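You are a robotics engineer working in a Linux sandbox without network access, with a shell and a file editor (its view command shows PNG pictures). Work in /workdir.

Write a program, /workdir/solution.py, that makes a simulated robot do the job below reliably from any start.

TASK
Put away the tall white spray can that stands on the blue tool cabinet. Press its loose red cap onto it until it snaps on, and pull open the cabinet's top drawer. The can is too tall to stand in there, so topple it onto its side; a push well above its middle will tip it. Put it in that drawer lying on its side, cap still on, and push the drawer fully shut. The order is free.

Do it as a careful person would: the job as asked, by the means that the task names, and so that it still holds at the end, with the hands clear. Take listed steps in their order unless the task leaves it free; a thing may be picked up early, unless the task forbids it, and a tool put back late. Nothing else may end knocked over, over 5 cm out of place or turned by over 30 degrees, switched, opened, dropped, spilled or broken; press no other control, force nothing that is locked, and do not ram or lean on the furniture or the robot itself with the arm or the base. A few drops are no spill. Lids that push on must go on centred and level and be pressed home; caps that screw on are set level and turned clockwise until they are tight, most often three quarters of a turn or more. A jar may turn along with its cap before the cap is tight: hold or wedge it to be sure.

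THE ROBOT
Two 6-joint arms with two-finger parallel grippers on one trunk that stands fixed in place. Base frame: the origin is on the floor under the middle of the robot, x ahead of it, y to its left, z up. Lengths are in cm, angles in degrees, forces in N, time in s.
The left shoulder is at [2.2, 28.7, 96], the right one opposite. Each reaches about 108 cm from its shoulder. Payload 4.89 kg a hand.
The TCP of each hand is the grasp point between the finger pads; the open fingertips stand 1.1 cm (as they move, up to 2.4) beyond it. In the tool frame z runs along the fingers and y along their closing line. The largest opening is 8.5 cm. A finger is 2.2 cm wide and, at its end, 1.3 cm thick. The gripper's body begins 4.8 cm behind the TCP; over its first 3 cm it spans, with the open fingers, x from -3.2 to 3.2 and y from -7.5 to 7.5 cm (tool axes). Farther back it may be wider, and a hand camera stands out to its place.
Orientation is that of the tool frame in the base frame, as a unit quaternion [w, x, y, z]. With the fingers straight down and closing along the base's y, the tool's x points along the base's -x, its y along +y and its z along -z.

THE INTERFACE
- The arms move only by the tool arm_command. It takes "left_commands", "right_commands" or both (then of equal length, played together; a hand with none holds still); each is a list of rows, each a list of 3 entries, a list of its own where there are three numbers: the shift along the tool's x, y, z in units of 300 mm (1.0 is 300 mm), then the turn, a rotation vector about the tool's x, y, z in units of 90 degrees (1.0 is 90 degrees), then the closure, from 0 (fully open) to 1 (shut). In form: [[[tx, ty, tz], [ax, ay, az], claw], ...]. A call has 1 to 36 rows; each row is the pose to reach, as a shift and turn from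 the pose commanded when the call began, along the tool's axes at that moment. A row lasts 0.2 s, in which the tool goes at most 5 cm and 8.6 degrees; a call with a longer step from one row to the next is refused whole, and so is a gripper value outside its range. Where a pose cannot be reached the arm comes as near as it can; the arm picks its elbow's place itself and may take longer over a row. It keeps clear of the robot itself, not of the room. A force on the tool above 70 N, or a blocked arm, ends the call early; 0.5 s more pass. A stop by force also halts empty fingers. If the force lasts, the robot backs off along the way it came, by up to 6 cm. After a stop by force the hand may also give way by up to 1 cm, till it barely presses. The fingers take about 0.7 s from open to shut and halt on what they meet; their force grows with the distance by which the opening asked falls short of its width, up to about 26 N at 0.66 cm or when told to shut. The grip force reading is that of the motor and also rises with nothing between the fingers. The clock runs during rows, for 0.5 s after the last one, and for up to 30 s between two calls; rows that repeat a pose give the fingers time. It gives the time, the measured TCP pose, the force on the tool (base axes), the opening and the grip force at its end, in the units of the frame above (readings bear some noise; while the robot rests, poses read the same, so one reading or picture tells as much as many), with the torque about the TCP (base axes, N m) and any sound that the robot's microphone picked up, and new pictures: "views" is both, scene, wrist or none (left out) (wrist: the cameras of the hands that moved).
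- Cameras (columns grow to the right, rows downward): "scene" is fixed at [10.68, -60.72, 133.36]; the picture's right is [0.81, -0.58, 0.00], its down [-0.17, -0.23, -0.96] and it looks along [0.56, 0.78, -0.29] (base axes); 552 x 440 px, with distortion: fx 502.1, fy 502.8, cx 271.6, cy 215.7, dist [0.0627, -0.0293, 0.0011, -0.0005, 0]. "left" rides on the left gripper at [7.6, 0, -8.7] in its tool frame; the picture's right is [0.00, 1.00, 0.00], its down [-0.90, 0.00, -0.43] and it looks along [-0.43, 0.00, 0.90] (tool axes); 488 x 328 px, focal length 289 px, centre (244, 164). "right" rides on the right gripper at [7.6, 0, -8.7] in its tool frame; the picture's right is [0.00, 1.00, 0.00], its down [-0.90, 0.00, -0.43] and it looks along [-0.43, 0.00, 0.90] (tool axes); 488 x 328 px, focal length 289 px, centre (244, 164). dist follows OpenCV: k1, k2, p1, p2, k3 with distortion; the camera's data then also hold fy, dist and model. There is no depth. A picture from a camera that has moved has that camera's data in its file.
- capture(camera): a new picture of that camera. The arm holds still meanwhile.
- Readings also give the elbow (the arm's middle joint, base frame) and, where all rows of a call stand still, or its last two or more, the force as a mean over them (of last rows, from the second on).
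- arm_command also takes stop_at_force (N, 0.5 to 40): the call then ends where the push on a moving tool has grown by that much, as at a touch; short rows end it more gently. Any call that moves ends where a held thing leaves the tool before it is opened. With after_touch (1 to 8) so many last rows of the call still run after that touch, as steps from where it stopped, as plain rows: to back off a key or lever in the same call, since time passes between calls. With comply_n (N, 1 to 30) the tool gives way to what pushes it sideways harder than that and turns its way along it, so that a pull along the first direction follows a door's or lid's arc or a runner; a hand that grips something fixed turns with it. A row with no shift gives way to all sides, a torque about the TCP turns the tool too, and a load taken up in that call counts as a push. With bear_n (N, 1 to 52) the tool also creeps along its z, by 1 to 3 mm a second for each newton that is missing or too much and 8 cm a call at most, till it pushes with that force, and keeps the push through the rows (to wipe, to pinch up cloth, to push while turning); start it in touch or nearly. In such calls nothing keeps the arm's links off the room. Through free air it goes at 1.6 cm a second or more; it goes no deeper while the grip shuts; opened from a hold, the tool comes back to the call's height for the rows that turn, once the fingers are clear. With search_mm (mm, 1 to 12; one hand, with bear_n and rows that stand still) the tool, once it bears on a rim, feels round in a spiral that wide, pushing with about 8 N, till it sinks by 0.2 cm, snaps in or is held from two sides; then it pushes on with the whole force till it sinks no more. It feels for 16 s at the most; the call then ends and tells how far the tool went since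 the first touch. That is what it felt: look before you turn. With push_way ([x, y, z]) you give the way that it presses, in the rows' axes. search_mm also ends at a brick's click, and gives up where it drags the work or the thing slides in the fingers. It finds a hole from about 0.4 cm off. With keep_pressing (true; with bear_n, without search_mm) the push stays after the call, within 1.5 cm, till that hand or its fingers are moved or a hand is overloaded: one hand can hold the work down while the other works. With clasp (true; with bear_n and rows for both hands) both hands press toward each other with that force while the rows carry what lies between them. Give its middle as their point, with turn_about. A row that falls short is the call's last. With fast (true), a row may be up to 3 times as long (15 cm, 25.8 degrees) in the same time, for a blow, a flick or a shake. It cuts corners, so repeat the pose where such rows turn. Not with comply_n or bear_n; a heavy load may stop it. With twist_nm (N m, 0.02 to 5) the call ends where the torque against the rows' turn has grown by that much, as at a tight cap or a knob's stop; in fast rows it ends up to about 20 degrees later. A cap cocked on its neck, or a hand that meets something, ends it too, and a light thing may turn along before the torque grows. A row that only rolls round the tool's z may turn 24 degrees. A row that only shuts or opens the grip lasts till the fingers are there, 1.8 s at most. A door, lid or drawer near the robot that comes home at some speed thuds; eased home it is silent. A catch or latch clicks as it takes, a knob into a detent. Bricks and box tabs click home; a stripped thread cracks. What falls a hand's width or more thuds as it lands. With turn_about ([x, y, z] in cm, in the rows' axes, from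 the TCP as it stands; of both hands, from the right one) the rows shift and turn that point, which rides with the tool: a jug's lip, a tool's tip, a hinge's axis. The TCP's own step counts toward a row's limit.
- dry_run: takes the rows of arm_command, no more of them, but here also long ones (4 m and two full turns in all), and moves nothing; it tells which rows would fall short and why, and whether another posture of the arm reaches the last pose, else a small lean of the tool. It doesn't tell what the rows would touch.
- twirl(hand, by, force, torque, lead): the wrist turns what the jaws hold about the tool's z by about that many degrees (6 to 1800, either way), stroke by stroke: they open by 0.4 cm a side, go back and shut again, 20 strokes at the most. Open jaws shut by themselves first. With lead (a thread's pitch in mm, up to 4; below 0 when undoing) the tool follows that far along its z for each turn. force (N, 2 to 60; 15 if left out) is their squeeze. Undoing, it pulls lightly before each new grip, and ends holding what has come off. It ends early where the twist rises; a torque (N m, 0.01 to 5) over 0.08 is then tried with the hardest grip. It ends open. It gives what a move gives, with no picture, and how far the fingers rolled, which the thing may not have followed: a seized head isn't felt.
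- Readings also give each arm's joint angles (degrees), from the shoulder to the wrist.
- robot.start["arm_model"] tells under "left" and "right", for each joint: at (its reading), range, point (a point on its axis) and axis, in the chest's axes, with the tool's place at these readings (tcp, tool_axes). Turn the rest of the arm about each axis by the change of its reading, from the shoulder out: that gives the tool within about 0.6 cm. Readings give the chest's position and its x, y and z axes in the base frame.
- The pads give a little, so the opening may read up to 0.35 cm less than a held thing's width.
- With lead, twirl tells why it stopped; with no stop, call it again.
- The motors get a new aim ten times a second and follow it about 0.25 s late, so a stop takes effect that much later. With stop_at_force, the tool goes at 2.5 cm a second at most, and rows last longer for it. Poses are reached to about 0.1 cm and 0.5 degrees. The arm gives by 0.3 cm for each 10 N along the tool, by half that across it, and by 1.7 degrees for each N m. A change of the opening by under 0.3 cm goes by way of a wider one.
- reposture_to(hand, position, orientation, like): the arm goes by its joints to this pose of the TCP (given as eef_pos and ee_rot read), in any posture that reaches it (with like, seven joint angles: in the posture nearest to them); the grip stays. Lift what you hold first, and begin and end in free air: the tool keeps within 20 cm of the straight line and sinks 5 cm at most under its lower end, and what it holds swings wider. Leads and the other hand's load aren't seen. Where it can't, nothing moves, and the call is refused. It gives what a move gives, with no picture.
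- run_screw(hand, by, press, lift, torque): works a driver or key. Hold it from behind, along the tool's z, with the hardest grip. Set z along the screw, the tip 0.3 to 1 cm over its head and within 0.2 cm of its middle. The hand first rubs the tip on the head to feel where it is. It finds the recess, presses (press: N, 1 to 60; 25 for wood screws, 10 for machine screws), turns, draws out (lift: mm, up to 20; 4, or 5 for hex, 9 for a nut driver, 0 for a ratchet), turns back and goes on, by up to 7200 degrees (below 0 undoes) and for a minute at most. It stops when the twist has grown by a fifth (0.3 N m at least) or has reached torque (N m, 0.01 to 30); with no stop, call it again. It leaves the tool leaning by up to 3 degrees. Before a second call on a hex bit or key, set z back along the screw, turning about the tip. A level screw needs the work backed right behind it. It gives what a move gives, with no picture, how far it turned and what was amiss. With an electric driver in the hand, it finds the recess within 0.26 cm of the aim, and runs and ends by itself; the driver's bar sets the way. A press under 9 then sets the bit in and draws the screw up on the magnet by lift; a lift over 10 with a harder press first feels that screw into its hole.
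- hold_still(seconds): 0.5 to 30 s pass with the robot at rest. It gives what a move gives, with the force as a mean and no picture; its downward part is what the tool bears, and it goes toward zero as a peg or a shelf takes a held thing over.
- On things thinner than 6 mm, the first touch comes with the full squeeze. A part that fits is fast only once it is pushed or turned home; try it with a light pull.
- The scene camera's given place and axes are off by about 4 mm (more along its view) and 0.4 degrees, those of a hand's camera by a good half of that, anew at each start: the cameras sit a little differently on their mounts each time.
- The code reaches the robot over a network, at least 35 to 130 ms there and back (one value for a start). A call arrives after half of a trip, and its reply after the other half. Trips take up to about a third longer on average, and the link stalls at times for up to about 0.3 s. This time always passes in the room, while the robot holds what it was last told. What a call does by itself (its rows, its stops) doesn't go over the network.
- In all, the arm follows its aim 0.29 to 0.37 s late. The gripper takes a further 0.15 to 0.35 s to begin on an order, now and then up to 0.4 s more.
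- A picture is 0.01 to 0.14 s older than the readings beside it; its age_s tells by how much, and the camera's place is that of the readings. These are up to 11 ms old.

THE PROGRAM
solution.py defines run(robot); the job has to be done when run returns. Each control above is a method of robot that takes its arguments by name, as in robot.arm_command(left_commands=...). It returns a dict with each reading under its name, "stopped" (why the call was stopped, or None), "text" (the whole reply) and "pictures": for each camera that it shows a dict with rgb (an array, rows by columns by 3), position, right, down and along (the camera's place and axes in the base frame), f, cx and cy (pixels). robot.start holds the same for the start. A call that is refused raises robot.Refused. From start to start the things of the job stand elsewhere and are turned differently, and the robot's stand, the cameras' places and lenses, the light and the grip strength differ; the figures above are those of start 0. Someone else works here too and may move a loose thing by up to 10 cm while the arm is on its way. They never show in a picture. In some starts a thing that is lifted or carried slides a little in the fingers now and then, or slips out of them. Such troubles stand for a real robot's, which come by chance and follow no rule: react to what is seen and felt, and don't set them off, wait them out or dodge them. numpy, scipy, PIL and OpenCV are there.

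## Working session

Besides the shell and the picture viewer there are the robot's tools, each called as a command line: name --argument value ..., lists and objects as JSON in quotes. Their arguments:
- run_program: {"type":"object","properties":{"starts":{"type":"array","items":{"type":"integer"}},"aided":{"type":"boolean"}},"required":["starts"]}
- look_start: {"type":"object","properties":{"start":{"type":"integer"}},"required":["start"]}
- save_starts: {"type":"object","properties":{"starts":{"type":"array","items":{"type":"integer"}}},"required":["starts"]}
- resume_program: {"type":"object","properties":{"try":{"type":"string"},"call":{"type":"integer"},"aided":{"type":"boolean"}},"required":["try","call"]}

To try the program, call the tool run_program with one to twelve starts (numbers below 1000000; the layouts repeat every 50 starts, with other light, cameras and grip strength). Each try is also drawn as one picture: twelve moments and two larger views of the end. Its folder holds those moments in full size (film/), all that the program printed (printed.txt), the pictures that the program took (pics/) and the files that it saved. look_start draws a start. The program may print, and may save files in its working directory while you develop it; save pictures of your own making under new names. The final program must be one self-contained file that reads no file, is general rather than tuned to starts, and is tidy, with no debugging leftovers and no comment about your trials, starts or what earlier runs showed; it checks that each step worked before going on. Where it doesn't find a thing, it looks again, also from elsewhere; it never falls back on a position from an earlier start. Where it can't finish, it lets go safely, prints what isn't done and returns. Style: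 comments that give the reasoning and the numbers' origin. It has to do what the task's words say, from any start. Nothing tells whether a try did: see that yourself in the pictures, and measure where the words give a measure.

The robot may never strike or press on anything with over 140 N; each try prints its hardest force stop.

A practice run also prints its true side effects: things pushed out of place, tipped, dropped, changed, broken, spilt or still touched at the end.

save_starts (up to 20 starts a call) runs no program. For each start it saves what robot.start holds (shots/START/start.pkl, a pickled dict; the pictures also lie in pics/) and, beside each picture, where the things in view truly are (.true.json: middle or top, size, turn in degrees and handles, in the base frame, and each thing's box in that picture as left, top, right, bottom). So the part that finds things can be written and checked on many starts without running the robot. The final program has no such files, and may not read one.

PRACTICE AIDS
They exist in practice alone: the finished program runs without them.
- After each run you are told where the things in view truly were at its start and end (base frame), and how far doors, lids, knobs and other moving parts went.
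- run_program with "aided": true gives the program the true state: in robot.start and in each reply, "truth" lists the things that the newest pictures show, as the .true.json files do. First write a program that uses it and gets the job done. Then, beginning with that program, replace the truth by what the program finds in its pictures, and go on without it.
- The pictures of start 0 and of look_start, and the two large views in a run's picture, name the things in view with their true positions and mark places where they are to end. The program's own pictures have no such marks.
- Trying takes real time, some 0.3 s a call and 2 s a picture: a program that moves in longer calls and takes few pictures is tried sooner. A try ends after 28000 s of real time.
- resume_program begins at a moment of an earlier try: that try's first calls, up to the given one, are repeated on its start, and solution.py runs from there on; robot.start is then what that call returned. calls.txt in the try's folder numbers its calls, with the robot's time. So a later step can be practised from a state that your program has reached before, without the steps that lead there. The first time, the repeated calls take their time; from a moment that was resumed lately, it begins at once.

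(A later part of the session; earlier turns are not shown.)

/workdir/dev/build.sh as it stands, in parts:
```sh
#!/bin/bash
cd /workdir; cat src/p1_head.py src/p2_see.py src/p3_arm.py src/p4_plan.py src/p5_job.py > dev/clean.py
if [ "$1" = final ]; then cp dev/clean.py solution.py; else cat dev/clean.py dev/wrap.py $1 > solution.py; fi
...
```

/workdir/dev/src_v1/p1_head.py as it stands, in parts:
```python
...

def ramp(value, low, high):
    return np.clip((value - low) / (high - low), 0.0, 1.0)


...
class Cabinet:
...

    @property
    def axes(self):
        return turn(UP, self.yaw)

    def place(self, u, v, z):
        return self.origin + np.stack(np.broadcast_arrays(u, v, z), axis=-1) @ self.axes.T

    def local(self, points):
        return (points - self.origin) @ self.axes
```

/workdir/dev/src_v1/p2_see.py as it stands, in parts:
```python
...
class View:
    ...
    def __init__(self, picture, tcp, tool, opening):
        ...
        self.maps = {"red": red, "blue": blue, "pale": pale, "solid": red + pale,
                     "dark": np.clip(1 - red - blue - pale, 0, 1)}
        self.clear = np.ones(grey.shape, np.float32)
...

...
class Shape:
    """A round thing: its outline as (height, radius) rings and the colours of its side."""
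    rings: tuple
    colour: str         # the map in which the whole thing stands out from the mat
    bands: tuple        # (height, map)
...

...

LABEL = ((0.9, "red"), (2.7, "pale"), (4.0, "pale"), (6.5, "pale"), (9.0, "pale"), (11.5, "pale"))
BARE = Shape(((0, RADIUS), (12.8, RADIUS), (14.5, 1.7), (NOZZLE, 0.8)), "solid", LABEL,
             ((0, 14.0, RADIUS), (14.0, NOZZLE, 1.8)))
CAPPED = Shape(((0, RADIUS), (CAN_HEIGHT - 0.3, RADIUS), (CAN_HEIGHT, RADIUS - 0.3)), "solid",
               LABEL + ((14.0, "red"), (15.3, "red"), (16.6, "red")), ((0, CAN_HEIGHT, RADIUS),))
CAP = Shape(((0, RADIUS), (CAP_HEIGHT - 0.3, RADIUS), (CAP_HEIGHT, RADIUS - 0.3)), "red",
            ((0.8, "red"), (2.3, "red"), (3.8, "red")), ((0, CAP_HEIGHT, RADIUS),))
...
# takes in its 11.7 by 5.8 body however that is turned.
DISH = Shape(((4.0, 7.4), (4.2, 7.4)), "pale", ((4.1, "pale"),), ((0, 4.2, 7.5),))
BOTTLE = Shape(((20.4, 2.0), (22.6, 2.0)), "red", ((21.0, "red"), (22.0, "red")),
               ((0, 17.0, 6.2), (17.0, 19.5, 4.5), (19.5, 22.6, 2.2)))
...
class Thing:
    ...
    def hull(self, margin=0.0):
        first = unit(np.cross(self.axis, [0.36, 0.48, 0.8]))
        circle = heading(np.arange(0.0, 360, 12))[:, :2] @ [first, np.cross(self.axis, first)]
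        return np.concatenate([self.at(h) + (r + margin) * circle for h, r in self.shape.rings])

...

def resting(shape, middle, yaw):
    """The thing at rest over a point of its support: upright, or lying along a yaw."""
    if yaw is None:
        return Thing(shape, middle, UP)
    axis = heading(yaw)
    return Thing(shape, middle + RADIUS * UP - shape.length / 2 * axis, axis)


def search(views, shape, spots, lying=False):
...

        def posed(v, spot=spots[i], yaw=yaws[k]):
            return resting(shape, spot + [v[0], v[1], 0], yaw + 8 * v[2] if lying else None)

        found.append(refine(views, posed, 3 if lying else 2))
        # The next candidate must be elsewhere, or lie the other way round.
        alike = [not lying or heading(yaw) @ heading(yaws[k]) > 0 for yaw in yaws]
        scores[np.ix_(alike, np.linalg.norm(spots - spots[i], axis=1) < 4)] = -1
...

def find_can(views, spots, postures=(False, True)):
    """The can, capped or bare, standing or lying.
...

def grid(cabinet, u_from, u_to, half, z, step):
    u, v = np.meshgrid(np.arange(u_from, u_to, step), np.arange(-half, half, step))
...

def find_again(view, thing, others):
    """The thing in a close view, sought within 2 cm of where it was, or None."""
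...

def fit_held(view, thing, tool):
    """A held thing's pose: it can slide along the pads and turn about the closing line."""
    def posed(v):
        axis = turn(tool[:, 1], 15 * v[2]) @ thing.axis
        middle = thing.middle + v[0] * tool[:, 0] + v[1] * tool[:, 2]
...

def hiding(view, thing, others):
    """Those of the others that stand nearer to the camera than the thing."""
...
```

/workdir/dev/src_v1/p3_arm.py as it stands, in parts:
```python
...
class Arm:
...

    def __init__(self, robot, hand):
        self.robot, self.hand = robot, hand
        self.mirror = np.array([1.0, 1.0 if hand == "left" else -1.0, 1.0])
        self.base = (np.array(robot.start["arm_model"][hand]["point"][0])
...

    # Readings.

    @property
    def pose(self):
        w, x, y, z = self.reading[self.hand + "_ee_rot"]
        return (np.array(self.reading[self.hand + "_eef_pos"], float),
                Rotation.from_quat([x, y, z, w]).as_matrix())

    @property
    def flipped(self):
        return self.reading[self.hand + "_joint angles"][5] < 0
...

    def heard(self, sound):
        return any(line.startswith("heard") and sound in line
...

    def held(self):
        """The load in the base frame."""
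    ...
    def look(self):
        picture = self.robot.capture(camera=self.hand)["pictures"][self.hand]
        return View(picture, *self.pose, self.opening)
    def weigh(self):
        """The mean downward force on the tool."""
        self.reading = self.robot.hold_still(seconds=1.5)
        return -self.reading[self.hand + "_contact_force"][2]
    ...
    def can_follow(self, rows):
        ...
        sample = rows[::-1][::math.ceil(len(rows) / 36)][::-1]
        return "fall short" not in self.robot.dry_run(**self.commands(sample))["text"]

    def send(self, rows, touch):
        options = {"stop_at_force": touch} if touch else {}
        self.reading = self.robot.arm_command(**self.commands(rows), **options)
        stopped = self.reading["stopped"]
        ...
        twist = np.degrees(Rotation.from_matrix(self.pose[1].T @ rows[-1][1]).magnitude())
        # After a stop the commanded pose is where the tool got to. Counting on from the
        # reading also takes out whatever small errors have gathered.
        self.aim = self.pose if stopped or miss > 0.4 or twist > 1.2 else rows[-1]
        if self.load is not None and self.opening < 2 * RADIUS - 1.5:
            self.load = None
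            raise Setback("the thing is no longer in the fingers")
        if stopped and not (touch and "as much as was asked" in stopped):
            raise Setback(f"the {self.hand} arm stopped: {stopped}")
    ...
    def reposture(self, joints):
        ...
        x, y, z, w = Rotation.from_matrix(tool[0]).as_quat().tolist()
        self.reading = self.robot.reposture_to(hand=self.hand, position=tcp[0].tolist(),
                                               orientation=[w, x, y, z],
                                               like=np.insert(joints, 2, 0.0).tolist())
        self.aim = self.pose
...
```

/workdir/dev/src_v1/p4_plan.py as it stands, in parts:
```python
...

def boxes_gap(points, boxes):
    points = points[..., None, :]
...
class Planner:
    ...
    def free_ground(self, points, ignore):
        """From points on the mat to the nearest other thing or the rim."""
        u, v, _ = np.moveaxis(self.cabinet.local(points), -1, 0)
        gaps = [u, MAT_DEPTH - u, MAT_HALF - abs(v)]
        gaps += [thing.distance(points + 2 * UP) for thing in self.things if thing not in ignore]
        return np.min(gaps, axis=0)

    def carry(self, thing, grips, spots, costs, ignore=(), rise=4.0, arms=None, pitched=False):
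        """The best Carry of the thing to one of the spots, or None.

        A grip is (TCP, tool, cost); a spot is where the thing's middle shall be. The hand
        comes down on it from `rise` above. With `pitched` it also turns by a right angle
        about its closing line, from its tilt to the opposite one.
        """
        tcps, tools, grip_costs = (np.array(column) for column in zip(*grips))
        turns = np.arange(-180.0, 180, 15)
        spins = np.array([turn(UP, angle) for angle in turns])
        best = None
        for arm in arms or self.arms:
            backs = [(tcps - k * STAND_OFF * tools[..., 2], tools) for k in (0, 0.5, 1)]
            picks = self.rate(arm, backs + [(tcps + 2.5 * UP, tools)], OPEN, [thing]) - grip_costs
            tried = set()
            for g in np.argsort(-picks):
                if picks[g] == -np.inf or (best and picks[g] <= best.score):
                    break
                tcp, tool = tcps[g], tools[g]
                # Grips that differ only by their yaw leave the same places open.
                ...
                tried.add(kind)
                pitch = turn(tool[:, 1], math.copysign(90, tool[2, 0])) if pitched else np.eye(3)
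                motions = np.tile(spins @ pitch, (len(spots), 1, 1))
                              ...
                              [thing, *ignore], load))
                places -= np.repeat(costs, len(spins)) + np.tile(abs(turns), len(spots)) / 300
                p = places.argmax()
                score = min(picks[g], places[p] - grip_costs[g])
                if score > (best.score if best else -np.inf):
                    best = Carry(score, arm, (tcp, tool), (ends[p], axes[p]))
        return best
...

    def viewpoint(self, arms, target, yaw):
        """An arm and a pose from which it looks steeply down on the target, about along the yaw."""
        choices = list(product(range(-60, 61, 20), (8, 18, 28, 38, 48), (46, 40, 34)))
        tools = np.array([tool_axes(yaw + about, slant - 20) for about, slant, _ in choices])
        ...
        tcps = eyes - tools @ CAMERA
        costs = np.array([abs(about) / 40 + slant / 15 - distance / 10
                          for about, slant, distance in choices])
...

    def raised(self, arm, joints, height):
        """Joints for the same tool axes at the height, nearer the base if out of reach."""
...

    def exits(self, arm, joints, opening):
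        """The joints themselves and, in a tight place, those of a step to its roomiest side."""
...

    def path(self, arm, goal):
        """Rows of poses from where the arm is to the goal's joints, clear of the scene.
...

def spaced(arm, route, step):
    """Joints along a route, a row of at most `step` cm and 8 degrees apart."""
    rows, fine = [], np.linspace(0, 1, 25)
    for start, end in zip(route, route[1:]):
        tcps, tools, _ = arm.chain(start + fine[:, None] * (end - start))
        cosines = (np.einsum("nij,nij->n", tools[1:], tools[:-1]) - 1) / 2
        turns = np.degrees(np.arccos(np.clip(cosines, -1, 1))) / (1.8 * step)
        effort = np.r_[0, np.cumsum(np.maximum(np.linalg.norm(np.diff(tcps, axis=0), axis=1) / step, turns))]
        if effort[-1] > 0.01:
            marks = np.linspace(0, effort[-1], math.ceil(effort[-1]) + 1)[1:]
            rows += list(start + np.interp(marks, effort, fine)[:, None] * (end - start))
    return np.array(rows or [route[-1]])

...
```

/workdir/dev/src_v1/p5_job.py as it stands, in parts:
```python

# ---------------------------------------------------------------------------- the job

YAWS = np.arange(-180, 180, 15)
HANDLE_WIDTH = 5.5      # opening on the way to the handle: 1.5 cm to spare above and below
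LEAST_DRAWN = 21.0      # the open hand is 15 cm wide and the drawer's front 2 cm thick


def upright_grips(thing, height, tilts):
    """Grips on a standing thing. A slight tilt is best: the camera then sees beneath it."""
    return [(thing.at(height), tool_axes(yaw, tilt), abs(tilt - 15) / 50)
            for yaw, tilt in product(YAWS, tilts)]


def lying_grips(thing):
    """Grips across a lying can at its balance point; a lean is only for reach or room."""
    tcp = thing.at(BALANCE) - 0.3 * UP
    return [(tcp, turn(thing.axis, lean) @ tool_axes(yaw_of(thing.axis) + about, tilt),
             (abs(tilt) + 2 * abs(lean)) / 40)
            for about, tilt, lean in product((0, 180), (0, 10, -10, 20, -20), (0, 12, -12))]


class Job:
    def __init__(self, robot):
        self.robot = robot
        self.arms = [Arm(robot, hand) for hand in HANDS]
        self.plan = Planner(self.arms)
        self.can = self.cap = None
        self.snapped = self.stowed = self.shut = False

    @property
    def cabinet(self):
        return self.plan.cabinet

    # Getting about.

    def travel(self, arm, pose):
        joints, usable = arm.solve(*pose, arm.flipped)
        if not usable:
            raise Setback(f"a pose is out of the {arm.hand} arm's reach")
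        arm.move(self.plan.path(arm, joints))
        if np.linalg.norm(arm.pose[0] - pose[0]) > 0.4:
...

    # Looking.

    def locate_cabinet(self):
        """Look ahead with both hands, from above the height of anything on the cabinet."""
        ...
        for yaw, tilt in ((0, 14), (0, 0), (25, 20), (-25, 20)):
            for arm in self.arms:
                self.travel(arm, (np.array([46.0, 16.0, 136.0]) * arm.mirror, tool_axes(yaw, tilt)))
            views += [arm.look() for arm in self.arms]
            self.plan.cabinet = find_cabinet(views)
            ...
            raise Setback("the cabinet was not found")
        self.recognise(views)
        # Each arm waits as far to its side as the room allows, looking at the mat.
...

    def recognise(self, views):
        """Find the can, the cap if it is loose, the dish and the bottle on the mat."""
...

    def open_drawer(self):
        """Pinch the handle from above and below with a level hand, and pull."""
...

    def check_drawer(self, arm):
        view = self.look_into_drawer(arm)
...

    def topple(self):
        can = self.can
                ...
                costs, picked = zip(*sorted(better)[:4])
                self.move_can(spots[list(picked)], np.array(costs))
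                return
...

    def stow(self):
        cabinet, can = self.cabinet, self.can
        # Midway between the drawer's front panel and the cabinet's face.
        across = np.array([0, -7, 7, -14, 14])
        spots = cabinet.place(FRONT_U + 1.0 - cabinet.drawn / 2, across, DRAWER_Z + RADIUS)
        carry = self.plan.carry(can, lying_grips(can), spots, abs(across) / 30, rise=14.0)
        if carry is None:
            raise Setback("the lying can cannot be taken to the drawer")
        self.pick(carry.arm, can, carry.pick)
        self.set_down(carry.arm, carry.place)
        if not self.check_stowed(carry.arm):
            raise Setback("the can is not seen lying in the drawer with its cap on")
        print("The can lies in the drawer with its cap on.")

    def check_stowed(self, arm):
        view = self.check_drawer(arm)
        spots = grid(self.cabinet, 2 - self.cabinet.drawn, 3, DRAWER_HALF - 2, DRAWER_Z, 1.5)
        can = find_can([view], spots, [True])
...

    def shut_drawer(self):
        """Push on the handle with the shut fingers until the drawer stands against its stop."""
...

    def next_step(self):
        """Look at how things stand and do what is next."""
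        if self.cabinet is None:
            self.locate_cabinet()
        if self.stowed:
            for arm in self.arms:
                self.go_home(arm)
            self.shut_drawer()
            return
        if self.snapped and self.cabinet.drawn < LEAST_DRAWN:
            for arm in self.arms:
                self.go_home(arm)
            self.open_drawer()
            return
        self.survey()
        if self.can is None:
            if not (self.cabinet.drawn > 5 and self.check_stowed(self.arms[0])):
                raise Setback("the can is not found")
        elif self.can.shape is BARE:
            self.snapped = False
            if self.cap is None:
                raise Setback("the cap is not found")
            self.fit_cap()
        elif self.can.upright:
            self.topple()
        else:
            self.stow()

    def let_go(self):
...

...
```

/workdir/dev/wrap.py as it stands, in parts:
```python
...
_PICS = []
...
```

```bash
cd /workdir && sed -i "s#glob.glob(f'/workdir/runs/{run}\*')\[0\]#sorted(glob.glob(f'/workdir/runs/{run}*'),key=len)[0]#" dev/vt.py && python3 - <<'EOF'
# ---------------- seeing
p='src/p2_see.py'; s=open(p).read()
s=s.replace('''"dark": np.clip(1 - red - blue - pale, 0, 1)}''','''"dark": np.clip(1 - red - blue - pale, 0, 1), "glow": r}''')
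s=s.replace('''    @property
    def upright(self):
        return self.axis[2] > 0.9

    @property
    def middle(self):
        return self.at(self.shape.length / 2)
''','''    @property
    def upright(self):
        return self.axis[2] > 0.7

    @property
    def lying(self):
        return abs(self.axis[2]) < 0.7

    @property
    def middle(self):
        return self.at(self.shape.length / 2)

    @property
    def spot(self):
        """The point of its support that is under its middle."""
        return self.middle - (RADIUS if self.lying else self.shape.length / 2) * UP

    @property
    def in_drawer(self):
        return self.spot[2] < DRAWER_TOP

    def reversed(self):
        return Thing(self.shape, self.at(self.shape.length), -self.axis, self.score)
''')
s=s.replace('''def resting(shape, middle, yaw):
    """The thing at rest over a point of its support: upright, or lying along a yaw."""
    if yaw is None:
        return Thing(shape, middle, UP)
    axis = heading(yaw)
    return Thing(shape, middle + RADIUS * UP - shape.length / 2 * axis, axis)
''','''def resting(shape, spot, yaw):
    """The thing at rest over a point of its support: upright, or lying along a yaw."""
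    if yaw is None:
        return Thing(shape, spot, UP)
    axis = heading(yaw)
    return Thing(shape, spot + RADIUS * UP - shape.length / 2 * axis, axis)


def settle(views, shape, spot, yaw):
    """The best fit of a resting thing near the spot and the yaw."""
    def posed(v):
        return resting(shape, spot + [v[0], v[1], 0], None if yaw is None else yaw + 8 * v[2])

    return refine(views, posed, 2 if yaw is None else 3)
''')
s=s.replace('''
        def posed(v, spot=spots[i], yaw=yaws[k]):
            return resting(shape, spot + [v[0], v[1], 0], yaw + 8 * v[2] if lying else None)

        found.append(refine(views, posed, 3 if lying else 2))
''','''        found.append(settle(views, shape, spots[i], yaws[k]))
''')
a=s.index('def find_can('); b=s.index('def grid(')
s=s[:a]+'''def find_can(views, spots):
    """The can, capped or bare, standing or lying.

    The bare shape also fits the lower part of a capped can fairly well, whereas the capped
    shape trails by 0.25 on a bare can. Half of that is given to the capped one.
    """
    fits = [search(views, shape, spots, lying) for shape, lying in product((BARE, CAPPED), (False, True))]
    return max(fits, key=lambda can: can.score + 0.12 * (can.shape is CAPPED))


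def find_cap(views, spots):
    """The loose cap: on its mouth, on its top or on its side."""
    standing = search(views, CAP, spots)
    # Its outline is nearly a ball's, so a cap on its side is near the standing fit, and
    # every yaw has to be tried. The extra freedom alone is worth about 0.02.
    fits = [settle(views, CAP, standing.spot, yaw) for yaw in range(0, 180, 30)]
    return oriented(views, max([standing, *fits], key=lambda cap: cap.score - 0.02 * cap.lying))


def oriented(views, cap):
    """The cap or its reverse, by the end that one of the views sees most squarely.

    The closed top is evenly lit, at 0.8 or more of the cap's brightest red. Much of the
    mouth is in shade, at 0.6 or less.
    """
    disc = np.concatenate([r * heading(np.arange(0.0, 360, 20)) for r in (0.6, 1.3, 2.0)])
    best, verdict = 0.25, cap
    for view, end in product(views, (cap, cap.reversed())):
        centre = end.at(CAP_HEIGHT)
        glow, clear = view.sample("glow", centre + disc[:, :2] @ plane_across(end.axis))
        squareness = unit(view.eye - centre) @ end.axis * clear.mean()
        if squareness > best:
            body = view.sample("glow", np.linspace(cap.middle, cap.hull(-0.6), 6))[0]
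            dim, bright = np.percentile(glow[clear > 0.5], (20, 80))
            mouth = dim < 0.7 * np.percentile(body, 90) and dim < 0.87 * bright
            best, verdict = squareness, end.reversed() if mouth else end
    return verdict


'''+s[b:]
s=s.replace('''        first = unit(np.cross(self.axis, [0.36, 0.48, 0.8]))
        circle = heading(np.arange(0.0, 360, 12))[:, :2] @ [first, np.cross(self.axis, first)]
''','''        circle = heading(np.arange(0.0, 360, 12))[:, :2] @ plane_across(self.axis)
''')
a=s.index('def find_again('); b=s.index('def hiding(')
s=s[:a]+'''def drawer_spots(cabinet, step):
    """Its floor, as far in as one can see under the cabinet's top."""
    return grid(cabinet, FRONT_U + 4.5 - cabinet.drawn, 6, DRAWER_HALF - 2.5, DRAWER_Z, step)


def find_again(view, thing, others):
    """The thing in a close view, sought within 2 cm of where it was, or None."""
    views = [view.without(hiding(view, thing, others))]
    if thing.shape is CAP:
        found = find_cap(views, thing.spot[None])
    else:
        found = settle(views, thing.shape, thing.spot, yaw_of(thing.axis) if thing.lying else None)
    near = np.linalg.norm(found.middle - thing.middle) < 2 and found.axis @ thing.axis > 0.94
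    return found if near and found.score > SURE else None


def fit_held(view, thing):
    """A held cap's place, since it may have slid along the pads."""
    return refine([view], lambda v: Thing(CAP, thing.foot + v @ slides, thing.axis), 2)


'''+s[b:]
s=s.replace('''def fit_held(view, thing):
    """A held cap's place, since it may have slid along the pads."""
    return refine([view], lambda v: Thing(CAP, thing.foot + v @ slides, thing.axis), 2)
''','''def fit_held(view, thing, tool):
    """A held thing's place, since it may have slid along the pads."""
    return refine([view], lambda v: Thing(thing.shape, thing.foot + tool[:, ::2] @ v, thing.axis), 2)
''')
open(p,'w').write(s)
p='src/p1_head.py'; s=open(p).read()
s=s.replace('''def ramp(''','''def plane_across(axis):
    """Two unit vectors at right angles to the axis and to each other."""
    first = unit(np.cross(axis, [0.36, 0.48, 0.8]))
    return np.array([first, np.cross(axis, first)])


def ramp(''')
open(p,'w').write(s)

# ---------------- arm
p='src/p3_arm.py'; s=open(p).read()
s=s.replace('''    def __init__(self, robot, hand):
        self.robot, self.hand = robot, hand
''','''    def __init__(self, robot, hand, sounds):
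        self.robot, self.hand = robot, hand
        self.sounds = sounds        # all that the robot has heard, in order
''')
a=s.index('    def heard('); b=s.index('    def held(')
s=s[:a]+s[b:]
s=s.replace('''    # Readings.

''','''    # Readings.

    def call(self, control, **arguments):
        reply = getattr(self.robot, control)(**arguments)
        for line in reply["text"].splitlines():
            if line.startswith("heard:"):
                self.sounds += line[6:].replace(",", " ").split()
        return reply

''')
s=s.replace('self.robot.capture(camera=self.hand)','self.call("capture", camera=self.hand)')
s=s.replace('self.robot.hold_still(seconds=1.5)','self.call("hold_still", seconds=1.5)')
s=s.replace('self.robot.dry_run(**self.commands(sample))','self.call("dry_run", **self.commands(sample))')
s=s.replace('self.robot.arm_command(**self.commands(rows), **options)','self.call("arm_command", **self.commands(rows), **options)')
s=s.replace('''self.robot.reposture_to(hand=self.hand, position=tcp[0].tolist(),
                                               orientation=[w, x, y, z],
                                               like=np.insert(joints, 2, 0.0).tolist())''','''self.call("reposture_to", hand=self.hand, position=tcp[0].tolist(),
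                                 orientation=[w, x, y, z], like=np.insert(joints, 2, 0.0).tolist())''')
s=s.replace('''        # After a stop the commanded pose is where the tool got to. Counting on from the
        # reading also takes out whatever small errors have gathered.
        self.aim = self.pose if stopped or miss > 0.4 or twist > 1.2 else rows[-1]
        if self.load is not None and self.opening < 2 * RADIUS - 1.5:
            self.load = None
            raise Setback("the thing is no longer in the fingers")
''','''        # After a stop the commanded pose is where the tool got to. In free air, counting on
        # from the reading also takes out whatever small errors have gathered.
        free = np.linalg.norm(self.reading[self.hand + "_contact_force"]) < 6
        astray = (free and (miss > 0.4 or twist > 1.2)) or miss > 2.0 or twist > 5
        self.aim = self.pose if stopped or astray else rows[-1]
        if self.load is not None and self.opening < CAP_HEIGHT - 0.6:
            self.load = None
            raise Setback("the load has slipped out of the fingers")
''')
open(p,'w').write(s)

# ---------------- planner
p='src/p4_plan.py'; s=open(p).read()
s=s.replace('''        """From points on the mat to the nearest other thing or the rim."""
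        u, v, _ = np.moveaxis(self.cabinet.local(points), -1, 0)
        gaps = [u, MAT_DEPTH - u, MAT_HALF - abs(v)]
''','''        """From points on the mat or the drawer's floor to its edge or the nearest other thing."""
        u, v, z = np.moveaxis(self.cabinet.local(points), -1, 0)
        gaps = list(np.where(z > DRAWER_TOP, [u, MAT_DEPTH - u, MAT_HALF - abs(v)],
                             [FRONT_U - u, u - FRONT_U - 2 + self.cabinet.drawn, DRAWER_HALF - abs(v)]))
''')
s=s.replace("math.copysign(90, tool[2, 0])","-math.copysign(90, tool[2, 0])")
s=s.replace('''                places -= np.repeat(costs, len(spins)) + np.tile(abs(turns), len(spots)) / 300
''','''                places -= np.repeat(costs, len(spins)) + np.tile(abs(turns), len(spots)) / 300
                # What is laid down shall lie along the cabinet's front: so the can has room in
                # the drawer, and lands flat should it slip as it crosses the edge.
                places -= 2 * abs(motions @ thing.axis @ self.cabinet.axes[:, 0])
''')
a=s.index('    def raised('); b=s.index('    def exits(')
s=s[:a]+'''    def at_height(self, arm, joints, height):
        """Joints for the same tool axes at the height, nearer the base if out of reach."""
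        (tcp,), (tool,), _ = arm.chain(joints[None])
        inward = unit((arm.base - tcp) * [1, 1, 0])
        spots = tcp + np.array([0, 3, 6, 10, 15])[:, None] * inward + (height - tcp[2]) * UP
        found, usable = arm.solve(spots, np.tile(tool, (5, 1, 1)), joints[4] < 0)
        usable &= abs(found - joints).max(axis=1) < 120
        return found[usable.argmax()] if usable.any() else joints

'''+s[b:]
a=s.index('    def path('); b=s.index('def spaced(')
s=s[:a]+'''    def routes(self, arm, start, goal, opening):
        """Up, across and down at several heights; a load may also go part of the way low."""
        for out, into in product(self.exits(arm, start, opening), self.exits(arm, goal, opening)):
            yield [start, out, into, goal]
            heights = arm.chain(np.array([out, into]))[0][:, 2]
            shares = (0,) if arm.load is None else (0, 0.4, 0.65)
            for share, extra in product(shares, (0, 2, 5, 9, 14, 20, 28)):
                low = self.at_height(arm, out + share * (into - out), heights[0])
                up, down = (self.at_height(arm, j, heights.max() + extra) for j in (low, into))
                middles = [[up, down], [up], [down]]
                if arm.home is not None and arm.load is None and not arm.flipped:
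                    middles.append([up, arm.home, down])
                for middle in middles:
                    yield [start, out, low, *middle, into, goal]

    def detours(self, arm, start, goal):
        """Routes through random postures, for when an elbow has to get round something."""
        height = arm.chain(np.array([start, goal]))[0][:, 2].max() + 5
        up, down = (self.at_height(arm, joints, height) for joints in (start, goal))
        for offset in np.random.default_rng(0).normal(size=(120, 6)) * [15, 10, 10, 10, 8, 0]:
            via = np.clip((up + down) / 2 + offset, JOINT_LOW, JOINT_HIGH)
            yield [start, via, goal]
            yield [start, up, via, down, goal]

    def path(self, arm, goal):
        """Rows of poses from where the arm is to the goal's joints, clear of the scene.

        An empty hand keeps well away from everything, since things may have been moved. A
        load stays low, where a slip does the least harm.
        """
        start, loaded = arm.joints, arm.load is not None
        wanted, step, opening = (2.5, 3.5, 2 * RADIUS) if loaded else (2 * AMPLE, 4.4, arm.width)
        ends = self.clearance(arm, np.array([start, goal]), opening, load=arm.load)
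        least = min(ENOUGH, ends.min() - 0.3)
        for routes in (self.routes(arm, start, goal, opening), self.detours(arm, start, goal)):
            clear = {}
            for route in routes:
                joints = spaced(arm, route, step)
                room = self.clearance(arm, joints, opening, load=arm.load)
                if room.min() >= least:
                    fall = np.maximum(arm.chain(joints)[0][:, 2] - MAT_Z - 5, 0) if loaded else 0
                    cost = (2 * np.maximum(wanted - room, 0) ** 2 + 0.15 * fall + 1).sum()
                    clear[round(cost, 2)] = joints
            for cost in sorted(clear)[:8]:
                rows = list(zip(*arm.chain(clear[cost])[:2]))
                if arm.can_follow(rows):
                    return rows
        raise Setback(f"no clear path for the {arm.hand} arm")


'''+s[b:]
s=s.replace('''    for start, end in zip(route, route[1:]):
        tcps''','''    for start, end in zip(route, route[1:]):
        if abs(end - start).max() < 0.1:
            continue
        tcps''')
s=s.replace('''        if effort[-1] > 0.01:
            marks = np.linspace(0, effort[-1], math.ceil(effort[-1]) + 1)[1:]
            rows += list(start + np.interp(marks, effort, fine)[:, None] * (end - start))
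''','''        marks = np.linspace(0, effort[-1], math.ceil(effort[-1]) + 1)[1:]
        rows += list(start + np.interp(marks, effort, fine)[:, None] * (end - start))
''')
open(p,'w').write(s)
EOF
python3 - <<'EOF'
s=open('/workdir/src/p5_job.py').read()
def part(a,b): return s[s.index(a):s.index(b)]
flip=part('    # Getting about.','    # Looking.')
opend=part('    def open_drawer(','    def check_drawer(')
new='''

# ---------------------------------------------------------------------------- the job

YAWS = np.arange(-180, 180, 15)
TILTS = (0, 15, 25, 35, 42)
HANDLE_WIDTH = 5.5      # opening on the way to the handle: 1.5 cm to spare above and below
LEAST_DRAWN = 21.0      # the open hand is 15 cm wide and the drawer's front 2 cm thick
HOVER = NOZZLE - SEAT + 1.5     # so far over its seat the cap clears the nozzle by 1.5 cm


def upright_grips(thing):
    """Grips on a standing thing. A slight tilt is best: the camera then sees beneath it.

    The cap is held so that it reaches below the fingertips; the can as deep as the palm
    allows, which begins 4.8 cm behind the TCP.
    """
    tcp = thing.at({CAP: 3.0, BARE: NOZZLE - 4.2, CAPPED: CAN_HEIGHT - 2.2}[thing.shape])
    return [(tcp, tool_axes(yaw, tilt), abs(tilt - 15) / 50) for yaw, tilt in product(YAWS, TILTS)]


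def lying_grips(thing):
    """Grips across a lying can at its balance point; a lean is only for reach or room."""
    tcp = thing.at(BALANCE) - 0.3 * UP
    return [(tcp, turn(thing.axis, lean) @ tool_axes(yaw_of(thing.axis) + about, tilt),
             (abs(tilt) + 2 * abs(lean)) / 40)
            for about, tilt, lean in product((0, 180), (0, 10, -10, 20, -20), (0, 12, -12))]


def slanting_grips(thing):
    """Grips from which a quarter turn of the hand brings the thing's top upward."""
    slants = (45, 35, 55, 25)
    if thing.lying:
        tools = [tool_axes(yaw_of(thing.axis) + about, sign * slant)
                 for (about, sign), slant in product(((180, 1), (0, -1)), slants)]
    else:
        tools = [tool_axes(yaw, sign * slant) for yaw, sign, slant in product(YAWS, (1, -1), slants)]
    # A little short of the cap's middle, the fingertips clear the mat before and after.
    centre = thing.middle if thing.shape is CAP else thing.at(NOZZLE - 5.0)
    return [(centre - 0.6 * tool[:, 2], tool, abs(tool[2, 2] + 0.7)) for tool in tools]


def lowest_edge(tool):
    """From the TCP to the lowest edge of the shut fingertips, which are 2.2 cm wide."""
    return tip_reach(0) * tool[..., 2] + 1.1 * ramp(-tool[..., 2:, 0], 0, 0.1) * tool[..., 0]


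class Job:
    def __init__(self, robot):
        self.robot = robot
        self.sounds = []
        self.arms = [Arm(robot, hand, self.sounds) for hand in HANDS]
        self.plan = Planner(self.arms)
        self.can = self.cap = None
        self.glimpses = []      # close views that did not show what was expected
        self.stowed = self.shut = False

    @property
    def cabinet(self):
        return self.plan.cabinet

    @property
    def snapped(self):
        """The cap snaps as it goes on and pops as it comes off."""
        return [sound for sound in self.sounds if sound in ("snap", "pop")][-1:] == ["snap"]

'''+flip+'''    # Looking.

'''+part('    def locate_cabinet(','    def recognise(').replace("self.recognise(views)","self.recognise(views, [])")+'''    def recognise(self, on_top, into_drawer):
        """Find the can, the cap if it is loose, the dish and the bottle; tell if all are there."""
        cabinet, found = self.cabinet, []

        def take(finder, places):
            thing = max((finder([view.without(found) for view in views], spots)
                         for views, spots in places if views), key=lambda fit: fit.score)
            if thing.score < SURE:
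                return None
            found.append(thing)
            return thing

        places = [(on_top, mat_spots(cabinet, 1.3)), (into_drawer, drawer_spots(cabinet, 1.3))]
        self.can = take(find_can, places)
        capped = self.can is not None and self.can.shape is CAPPED
        self.cap = None if capped else take(find_cap, places)
        for shape in (DISH, BOTTLE):
            if not take(lambda views, spots: search(views, shape, spots), places[:1]):
                # A bystander that is hidden just now is kept where it was seen last.
                found += [old for old in self.plan.things if old.shape is shape]
        self.plan.things = found
        return len(found) == (3 if capped else 4)

    def survey(self):
        """Look over the mat from both homes, and from other places if something is missing."""
        for arm in self.arms:
            self.go_home(arm)
        on_top, into_drawer = [arm.look() for arm in self.arms] + self.glimpses, []
        self.glimpses = []
        if self.recognise(on_top, into_drawer):
            return
        cabinet = self.cabinet
        for v, arm in ((-12, self.arms[0]), (12, self.arms[1])):
            targets = [(on_top, cabinet.place(MAT_DEPTH / 2, v, MAT_Z), 0)]
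            if cabinet.drawn > 5:
                # First straight down; then at a slant, which sees under the cabinet's top.
                targets.insert(0, (into_drawer, drawer_middle(cabinet), 50 * len(into_drawer)))
            for views, target, slant in targets:
                _, pose = self.plan.viewpoint([arm], target, slant)
                if pose is not None:
                    self.travel(arm, pose)
                    views.append(arm.look())
                    self.go_home(arm)
                    if self.recognise(on_top, into_drawer):
                        return

    def check_drawer(self, arm):
        """Look down on the drawer, with this arm if it can, and measure how far it is out."""
        viewer, pose = self.plan.viewpoint([arm, *self.arms], drawer_middle(self.cabinet), 0)
        if pose is None:
            raise Setback("there is no place from which to look into the drawer")
        if viewer is not arm:
            self.go_home(arm)
        viewer.width = OPEN
        self.travel(viewer, pose)
        view = viewer.look()
        drawn = measure_drawer(view, self.cabinet)
        if drawn is not None and abs(drawn - self.cabinet.drawn) > 1.0:
            self.cabinet.drawn = max(drawn, 0.0)
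        return view

    def look_again(self, arm, thing):
        """Refit the thing from close by; someone may have moved it meanwhile."""
        view = arm.look()
        found = find_again(view, thing, self.plan.things)
        if found is None:
            self.glimpses = [view]
            raise Setback("a thing is not as it was seen")
        return found

    # Handling.

    def aim_at(self, arm, thing, pose):
        """Go before the planned grip and correct it by a last look: the thing, the pose."""
        tcp, tool = pose
        self.travel(arm, (tcp - STAND_OFF * tool[:, 2], tool))
        found = self.look_again(arm, thing)
        spin = turn(UP, yaw_of(found.axis) - yaw_of(thing.axis)) if thing.lying else np.eye(3)
        return found, (found.middle + spin @ (tcp - thing.middle), spin @ tool)

    def grip(self, arm, pose):
        tcp, tool = pose
        arm.width = OPEN
        arm.move([(tcp - STAND_OFF * tool[:, 2], tool)] * 2)
        if arm.move([pose], 1.0, touch=6):
            raise Setback("the fingers met something on the way to their grip")
        arm.jaws(0.0)
        if abs(arm.opening - 2 * RADIUS) > 0.6:
            raise Setback(f"the grip is {arm.opening:.1f} cm wide, not {2 * RADIUS:.1f}")

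    def pick(self, arm, thing, pose):
        """Take the thing and lift it just clear of the mat's rim."""
        found, pose = self.aim_at(arm, thing, pose)
        self.grip(arm, pose)
        # The closing jaws have centred the thing between them.
        tcp, tool = arm.pose
        found.foot = found.foot - tool[:, 1] * ((found.middle - tcp) @ tool[:, 1])
        arm.note_load(found)
        arm.source = arm.aim
        self.plan.things.remove(thing)
        arm.shift(2.5 * UP, 1.5)

    def set_down(self, arm, pose):
        """Bring the load over the pose, lower it till it touches, let go and back out."""
        tcp, tool = pose
        self.travel(arm, (tcp + 2.5 * UP, tool))
        if not arm.shift(-4.5 * UP, 0.4, touch=4):
            raise Setback("nothing took the load where it was to be set down")
        self.plan.things.append(arm.held())
        self.release(arm)

    def release(self, arm):
        arm.load = None
        arm.jaws(OPEN)
        arm.shift(-STAND_OFF * arm.aim[1][:, 2], 2.5)

    def carry(self, thing, carry):
        self.pick(carry.arm, thing, carry.pick)
        self.set_down(carry.arm, carry.place)

    def roomy_spots(self, thing):
        """Places on the mat for the thing, with costs: roomy, near an arm and near by."""
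        spots = mat_spots(self.cabinet, 3.0, 8.0)
        room = np.minimum(self.plan.free_ground(spots, [thing]), 13)
        reach = np.min([np.linalg.norm(spots - arm.base, axis=1) for arm in self.arms], axis=0)
        costs = ((13 - room) / 3 + np.maximum(reach - 68, 0) / 6
                 + np.linalg.norm(spots - thing.spot, axis=1) / 30)
        best = np.argsort(costs)[:8]
        return spots[best], costs[best] - costs.min()

    def move_over(self, thing, spots, costs):
        """Stand an upright thing on one of the spots."""
        carry = self.plan.carry(thing, upright_grips(thing), spots + thing.shape.length / 2 * UP, costs)
        if carry is None:
            raise Setback("there is no way to move a thing to a better place")
        self.carry(thing, carry)
        print(f"The {thing.shape.name} is moved to a place with more room.")

    def turn_up(self, thing):
        """Stand a lying thing up, or lay an upside-down cap on its side to begin with."""
        spots, costs = self.roomy_spots(thing)
        height = thing.shape.length / 2 if thing.lying else RADIUS
        carry = self.plan.carry(thing, slanting_grips(thing), spots + height * UP, costs, pitched=True)
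        if carry is not None:
            self.carry(thing, carry)
            print(f"The {thing.shape.name} is turned a quarter towards upright.")
        elif thing.lying:
            self.roll_clear(thing)
        else:
            raise Setback("the upside-down cap cannot be gripped")

    def roll_clear(self, thing):
        """Roll a lying thing away from what keeps the fingers from it, by stroking its top."""
        side = np.cross(thing.axis, UP)
        way = max((side, -side), key=lambda w: self.plan.free_ground(thing.spot + 5 * w, [thing]))
        tools = np.array([tool_axes(yaw_of(thing.axis) + about, tilt)
                          for tilt, about in product((0, 15, -15), (0, 180))])
        # It rolls half as far as the fingers go, and so stays under their 2.6 cm of tip.
        tcps = thing.at(min(BALANCE, thing.shape.length / 2)) + RADIUS * UP - 0.8 * way - lowest_edge(tools)
        for arm in self.arms:
            stages = [(tcps + offset, tools) for offset in (0, 4 * way, 6 * UP)]
            scores = self.plan.rate(arm, stages, 0.0, [thing]) - np.arange(6) / 4
            if scores.max() > -np.inf:
                break
        else:
            raise Setback(f"the lying {thing.shape.name} cannot be reached")
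        tcp, tool = tcps[scores.argmax()], tools[scores.argmax()]
        self.travel(arm, (tcp + 7 * UP, tool))
        tcp = tcp + self.look_again(arm, thing).middle - thing.middle
        arm.jaws(0.0)
        arm.move([(tcp + 2 * UP, tool)], 2.0)
        if arm.shift(-3 * UP, 0.3, touch=3):
            tcp = arm.aim[0] - 0.15 * UP        # which presses with about 5 N
            arm.move([(tcp, tool), (tcp + 3.6 * way, tool), (tcp + 5 * way + 2 * UP, tool)], 1.2)
        arm.shift(6 * UP)
        print(f"The {thing.shape.name} is rolled clear.")

    # The steps.

'''+opend+'''    def seat_cap(self):
        """Set the cap lightly on the can and let go, so that it settles level and centred."""
        cap, can = self.cap, self.can
        carry = self.plan.carry(cap, upright_grips(cap), can.at(SEAT + CAP_HEIGHT / 2)[None],
                                np.zeros(1), [can], HOVER)
        if carry is None or carry.score < 0.5:
            # Whichever of the two is the harder to grip where it stands is moved.
            thing = min((can, cap), key=lambda t: self.plan.best_grip(t, upright_grips(t), self.arms)[0])
            self.move_over(thing, *self.roomy_spots(thing))
            return
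        arm, (tcp, tool) = carry.arm, carry.place
        self.pick(arm, cap, carry.pick)
        self.travel(arm, (tcp + HOVER * UP, tool))
        view = arm.look()
        cap = fit_held(view, arm.held(), arm.pose[1])
        if cap.score < SURE:
            raise Setback("the cap is not seen in the fingers")
        arm.note_load(cap)
        found = find_again(view.without([cap]), can, self.plan.things)
        if found is None:
            raise Setback("the can is not where it was seen")
        seated = found.at(SEAT) - tool @ arm.load.foot
        arm.move([(seated + HOVER * UP, tool)], 1.5)
        if not arm.move([(seated - 1.5 * UP, tool)], 0.3, touch=4):
            raise Setback("the cap did not meet the can")
        if arm.pose[0][2] > seated[2] + 2.0:
            arm.move([(seated + HOVER * UP, tool)], 1.5)
            raise Setback("the cap does not go down over the can's nozzle")
        self.release(arm)
        self.can = Thing(CAPPED, found.foot, UP)
        self.plan.things[self.plan.things.index(can)] = self.can
        self.press_cap([arm])

    def press_cap(self, arms):
        """Press on the middle of the seated cap with the shut fingertips until it snaps."""
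        _, arm, pose = self.plan.best_grip(self.can, upright_grips(self.can), arms)
        if arm is None:
            raise Setback("the cap on the can cannot be reached")
        can, pose = self.aim_at(arm, self.can, pose)
        tool = pose[1]
        tcp = can.at(CAN_HEIGHT) - lowest_edge(tool)
        arm.jaws(0.0)
        arm.move([(tcp + 2 * UP, tool)], 1.5)
        for force in (22, 35):      # it snaps at about 15 N
            arm.move([(tcp - 2 * UP, tool)], 0.3, touch=force)
            if self.snapped:
                break
        arm.move([(tcp + 4 * UP, tool)], 1.5)
        if not self.snapped:
            # No sound: a light pull tells, since the can weighs 2.7 N and the cap next to
            # nothing. It also frees a cocked cap, which is then set down afresh.
            self.grip(arm, pose)
            arm.shift(1.5 * UP, 0.5)
            if arm.weigh() > 1.5:
                self.sounds.append("snap")
            arm.shift(-3 * UP, 0.3, touch=4)
            self.release(arm)
        if not self.snapped:
            raise Setback("the cap did not snap on")
        print("The cap is snapped on.")

'''+part('    def topple(','    def stow(').replace("self.move_can(spots","self.move_over(can, spots")+'''    def stow(self):
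        cabinet, can = self.cabinet, self.can
        across = np.array([0, -6, 6, -12, 12])
        spots = drawer_middle(cabinet) + across[:, None] * cabinet.axes[:, 1]
        costs = abs(across) / 40 + np.linalg.norm(spots - can.middle, axis=1) / 40
        carry = self.plan.carry(can, lying_grips(can), spots, costs, rise=14.0)
        if carry is None:
            self.roll_clear(can)
            return
        self.carry(can, carry)
        can = find_can([self.check_drawer(carry.arm)], drawer_spots(cabinet, 1.3))
        self.stowed = can.shape is CAPPED and can.lying and can.score > SURE and self.snapped
        if not self.stowed:
            raise Setback("the can is not seen lying in the drawer with its cap on")
        print("The can lies in the drawer with its cap on.")

'''+part('    def shut_drawer(','    def next_step(')+'''    def next_step(self):
        """Look at how things stand and do what is next.

        The drawer is opened first: it then catches whatever falls over the cabinet's front.
        """
        if self.cabinet is None:
            self.locate_cabinet()
        for arm in self.arms:
            self.go_home(arm)
        if self.stowed:
            return self.shut_drawer()
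        if self.cabinet.drawn < LEAST_DRAWN:
            return self.open_drawer()
        self.survey()
        can, cap = self.can, self.cap
        if can is None:
            raise Setback("the can is not found")
        if can.shape is BARE:
            if cap is None:
                raise Setback("the cap is not found")
            self.sounds.clear()
        if can.upright and can.in_drawer:
            self.move_over(can, *self.roomy_spots(can))
        elif can.shape is CAPPED and can.lying:
            self.stowed = can.in_drawer
            if not self.stowed:
                self.stow()
        elif can.shape is CAPPED and self.snapped:
            self.topple()
        elif can.shape is CAPPED:
            self.press_cap(self.arms)
        elif can.lying:
            self.turn_up(can)
        elif not cap.upright:
            self.turn_up(cap)
        else:
            self.seat_cap()

    def let_go(self, arm):
        """After a setback: put a load back where it came from, and back the hand out."""
        if arm.load is not None:
            try:
                self.set_down(arm, arm.source)
            except (Setback, self.robot.Refused):
                if arm.load is not None:
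                    # Straight down, then, onto whatever is there.
                    arm.shift((DRAWER_Z + 2.5 - arm.aim[0][2]) * UP, 0.5, touch=4)
                    self.release(arm)
        elif arm.pose[0][2] < MAT_Z + CAN_HEIGHT and not arm.flipped:
            if arm.width == 0.0 and arm.opening > 1.0:
                arm.jaws(OPEN)
            arm.shift(-5 * arm.aim[1][:, 2], 2.0)

    def attempt(self, action, *arguments):
        """Tell whether the action went without a setback."""
        try:
            action(*arguments)
        except (Setback, self.robot.Refused) as trouble:
            print("Setback:", trouble)
            return False
        return True

    def left_to_do(self):
        steps = (("snapping the cap on", self.snapped or self.stowed),
                 ("laying the can in the drawer", self.stowed), ("shutting the drawer", self.shut))
        return [step for step, done in steps if not done]


def run(robot):
    job = Job(robot)
    setbacks = 0
    # Without mishaps the job takes five to seven steps; a dropped thing adds a few each time.
    for _ in range(40):
        if not job.attempt(job.next_step):
            setbacks += 1
            for arm in job.arms:
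                job.attempt(job.let_go, arm)
        if job.shut or setbacks >= 6:
            break
    for arm in job.arms:
        if arm.home is not None:
            job.attempt(job.go_home, arm)
    undone = job.left_to_do()
    print("Not done: " + ", ".join(undone) + "." if undone else "The can is put away.")
'''
open('/workdir/src/p5_job.py','w').write(new)

p='/workdir/src/p4_plan.py'; s=open(p).read()
s=s.replace('''    def carry(self, thing, grips, spots, costs, ignore=(), rise=4.0, arms=None, pitched=False):
        """The best Carry of the thing to one of the spots, or None.

        A grip is (TCP, tool, cost); a spot is where the thing's middle shall be. The hand
        comes down on it from `rise` above. With `pitched` it also turns by a right angle
        about its closing line, from its tilt to the opposite one.
        """
        tcps, tools, grip_costs = (np.array(column) for column in zip(*grips))
''','''    def rate_grips(self, arm, thing, grips):
        """Score grips, each a (TCP, tool, cost), with the way in and the first lift."""
        tcps, tools, costs = (np.array(column) for column in zip(*grips))
        backs = [(tcps - k * STAND_OFF * tools[..., 2], tools) for k in (0, 0.5, 1)]
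        return self.rate(arm, backs + [(tcps + 2.5 * UP, tools)], OPEN, [thing]) - costs

    def best_grip(self, thing, grips, arms):
        """The score, arm and pose of the best of the grips."""
        best = (-np.inf, None, None)
        for arm in arms:
            scores = self.rate_grips(arm, thing, grips)
            if scores.max() > best[0]:
                best = (scores.max(), arm, grips[scores.argmax()][:2])
        return best

    def carry(self, thing, grips, spots, costs, ignore=(), rise=4.0, pitched=False):
        """The best Carry of the thing to one of the spots, or None.

        A spot is where the thing's middle shall be; the hand comes down on it from `rise`
        above. With `pitched` the hand also turns by a right angle about its closing line,
        from slanting one way to slanting the other.
        """
''')
s=s.replace('''        for arm in arms or self.arms:
            backs = [(tcps - k * STAND_OFF * tools[..., 2], tools) for k in (0, 0.5, 1)]
            picks = self.rate(arm, backs + [(tcps + 2.5 * UP, tools)], OPEN, [thing]) - grip_costs
            tried = set()
''','''        for arm in self.arms:
            picks, tried = self.rate_grips(arm, thing, grips), set()
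''')
s=s.replace("tcp, tool = tcps[g], tools[g]","tcp, tool, grip_cost = grips[g]").replace("grip_costs[g]","grip_cost")
s=s.replace('''    def viewpoint(self, arms, target, yaw):
        """An arm and a pose from which it looks steeply down on the target, about along the yaw."""
        choices''','''    def viewpoint(self, arms, target, wanted):
        """An arm and its pose for a look at the target, about the wanted angle off plumb."""
        yaw = self.cabinet.yaw
        choices''').replace("abs(about) / 40 + slant / 15 -","abs(about) / 40 + abs(slant - wanted) / 15 -")
s=s.replace('''def boxes_gap(''','''def drawer_middle(cabinet):
    """Where a lying can is midway between the drawer's front panel and the cabinet's face."""
    return cabinet.place(FRONT_U + 1.0 - cabinet.drawn / 2, 0, DRAWER_Z + RADIUS)


def boxes_gap(''')
open(p,'w').write(s)

p='/workdir/src/p2_see.py'; s=open(p).read()
s=s.replace('''    rings: tuple
    colour''','''    name: str
    rings: tuple
    colour''')
s=s.replace('BARE = Shape((','BARE = Shape("can", (').replace('CAPPED = Shape((','CAPPED = Shape("can", (').replace('CAP = Shape((','CAP = Shape("cap", (').replace('DISH = Shape((','DISH = Shape("dish", (').replace('BOTTLE = Shape((','BOTTLE = Shape("bottle", (')
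open(p,'w').write(s)
p='/workdir/dev/wrap.py'; s=open(p).read()
s=s.replace("_hook(globals(), 'find_can', lambda r, v, sp, *a: a and _desc(r))","_hook(globals(), 'find_can', lambda r, v, sp: len(v) == 1 and _desc(r))")
s=s.replace("_PICS = []","_hook(Planner, 'path', lambda r, p, arm, g: arm.load is not None and f'{len(r)} rows, top {max(x[0][2] for x in r):.1f}')\n_PICS = []")
open(p,'w').write(s)
EOF
dev/build.sh; python3 -m pyflakes dev/clean.py 2>/dev/null; grep -n "def open_drawer" -A42 src/p5_job.py | tail -12
```

```text
345-            cabinet.drawn += (arm.pose[0] - tcp) @ outward
346-            if stuck or abs(arm.opening - LIP_HEIGHT) > 0.6:
347-                raise Setback("the drawer did not follow the pull")
348-        finally:
349-            arm.jaws(HANDLE_WIDTH)
350-            arm.shift(4 * outward, 2.0)
351-        self.go_home(arm)
352-        self.check_drawer(arm)
353-        print(f"The drawer is open by {cabinet.drawn:.0f} cm.")
354-
355-    def seat_cap(self):
356-        """Set the cap lightly on the can and let go, so that it settles level and centred."""
```

run_program --starts '[1,5,12,26]' --aided true

```text
start 1: the program ran to its end; ended at 175 s after 92 calls; force stops 0; side effects: none; picture: runs/023_start1/film.png
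truly, at the start (base frame, cm): penetrating oil can middle [73.6, 8.5, 104.1], turned -102.0 degrees; top tool cabinet drawer middle [66.5, 7.0, 87.2], slid to 0.0 (shut 0.0, open 37.5); lid middle [74.3, -1.0, 98.3], turned 90.0 degrees
truly, at the end (base frame, cm): penetrating oil can middle [67.8, 7.8, 88.5], turned -5.0 degrees; top tool cabinet drawer middle [66.5, 7.0, 87.2], slid to -0.0 (shut 0.0, open 37.5)
truly, parts that move: top tool cabinet drawer slides from 0 (shut) to 375 (open) mm: 0 at the start, 0 to 258.5 on the way, -0 at the end; second tool cabinet drawer slides from 0 (shut) to 375 (open) mm: 0 at the start, 0 to 0 on the way, 0 at the end; third tool cabinet drawer slides from 0 (shut) to 375 (open) mm: 0 at the start, 0 to 0 on the way, 0 at the end; fourth tool cabinet drawer slides from 0 (shut) to 375 (open) mm: 0 at the start, 0 to 0 on the way, 0 at the end

start 5: the program ran to its end; ended at 313 s after 186 calls; force stops 0; side effects: none; picture: runs/023_start5/film.png
truly, at the start (base frame, cm): penetrating oil can middle [85.3, 4.2, 104.1], turned 110.0 degrees; top tool cabinet drawer middle [71.5, -3.0, 87.2], slid to 0.0 (shut 0.0, open 37.5)
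truly, at the end (base frame, cm): penetrating oil can middle [70.7, -6.8, 104.1], turned -115.0 degrees; top tool cabinet drawer middle [45.7, -3.0, 87.2], slid to 25.83 (shut 0.0, open 37.5)
truly, parts that move: top tool cabinet drawer slides from 0 (shut) to 375 (open) mm: 0 at the start, 0 to 258.3 on the way, 258.3 at the end; second tool cabinet drawer slides from 0 (shut) to 375 (open) mm: 0 at the start, 0 to 0 on the way, 0 at the end; third tool cabinet drawer slides from 0 (shut) to 375 (open) mm: 0 at the start, 0 to 0 on the way, 0 at the end; fourth tool cabinet drawer slides from 0 (shut) to 375 (open) mm: 0 at the start, 0 to 0 on the way, 0 at the end
Setback: the load has slipped out of the fingers
Setback: the load has slipped out of the fingers
Setback: a thing is not as it was seen
Setback: a thing is not as it was seen
Setback: a thing is not as it was seen
Setback: a thing is not as it was seen
Not done: snapping the cap on, laying the can in the drawer, shutting the drawer.

start 12: the program ran to its end; ended at 174 s after 92 calls; force stops 0; side effects: none; picture: runs/023_start12/film.png
truly, at the start (base frame, cm): penetrating oil can middle [78.3, -21.6, 104.1], turned -143.0 degrees; top tool cabinet drawer middle [83.8, -10.3, 87.2], slid to 0.0 (shut 0.0, open 37.5); lid middle [68.3, -16.6, 98.3], turned 45.0 degrees; steel parts dish middle [67.2, -32.4, 98.1], turned -135.0 degrees
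truly, at the end (base frame, cm): top tool cabinet drawer middle [83.8, -10.3, 87.2], slid to -0.0 (shut 0.0, open 37.5)
truly, parts that move: top tool cabinet drawer slides from 0 (shut) to 375 (open) mm: 0 at the start, 0 to 258.9 on the way, -0 at the end; second tool cabinet drawer slides from 0 (shut) to 375 (open) mm: 0 at the start, 0 to 0 on the way, 0 at the end; third tool cabinet drawer slides from 0 (shut) to 375 (open) mm: 0 at the start, 0 to 0 on the way, 0 at the end; fourth tool cabinet drawer slides from 0 (shut) to 375 (open) mm: 0 at the start, 0 to 0 on the way, 0 at the end

start 26: the program ran to its end; ended at 202 s after 113 calls; force stops 0; side effects: none; picture: runs/023_start26/film.png
truly, at the start (base frame, cm): penetrating oil can middle [60.3, 10.6, 104.1], turned 162.0 degrees; top tool cabinet drawer middle [66.5, 2.0, 87.2], slid to 0.0 (shut 0.0, open 37.5); lid middle [70.4, 16.1, 117.5], turned -78.0 degrees; motor oil bottle middle [70.4, 16.1, 107.1], turned -78.0 degrees; lid middle [60.0, -12.9, 98.3], turned 90.0 degrees
truly, at the end (base frame, cm): penetrating oil can middle [63.9, 4.1, 88.5], turned 179.0 degrees; top tool cabinet drawer middle [66.5, 2.0, 87.2], slid to -0.0 (shut 0.0, open 37.5); lid middle [70.4, 16.1, 117.5], turned -78.0 degrees
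truly, parts that move: top tool cabinet drawer slides from 0 (shut) to 375 (open) mm: 0 at the start, 0 to 258.2 on the way, -0 at the end; second tool cabinet drawer slides from 0 (shut) to 375 (open) mm: 0 at the start, 0 to 0 on the way, 0 at the end; third tool cabinet drawer slides from 0 (shut) to 375 (open) mm: 0 at the start, 0 to 0 on the way, 0 at the end; fourth tool cabinet drawer slides from 0 (shut) to 375 (open) mm: 0 at the start, 0 to 0 on the way, 0 at the end
Setback: the load has slipped out of the fingers
```

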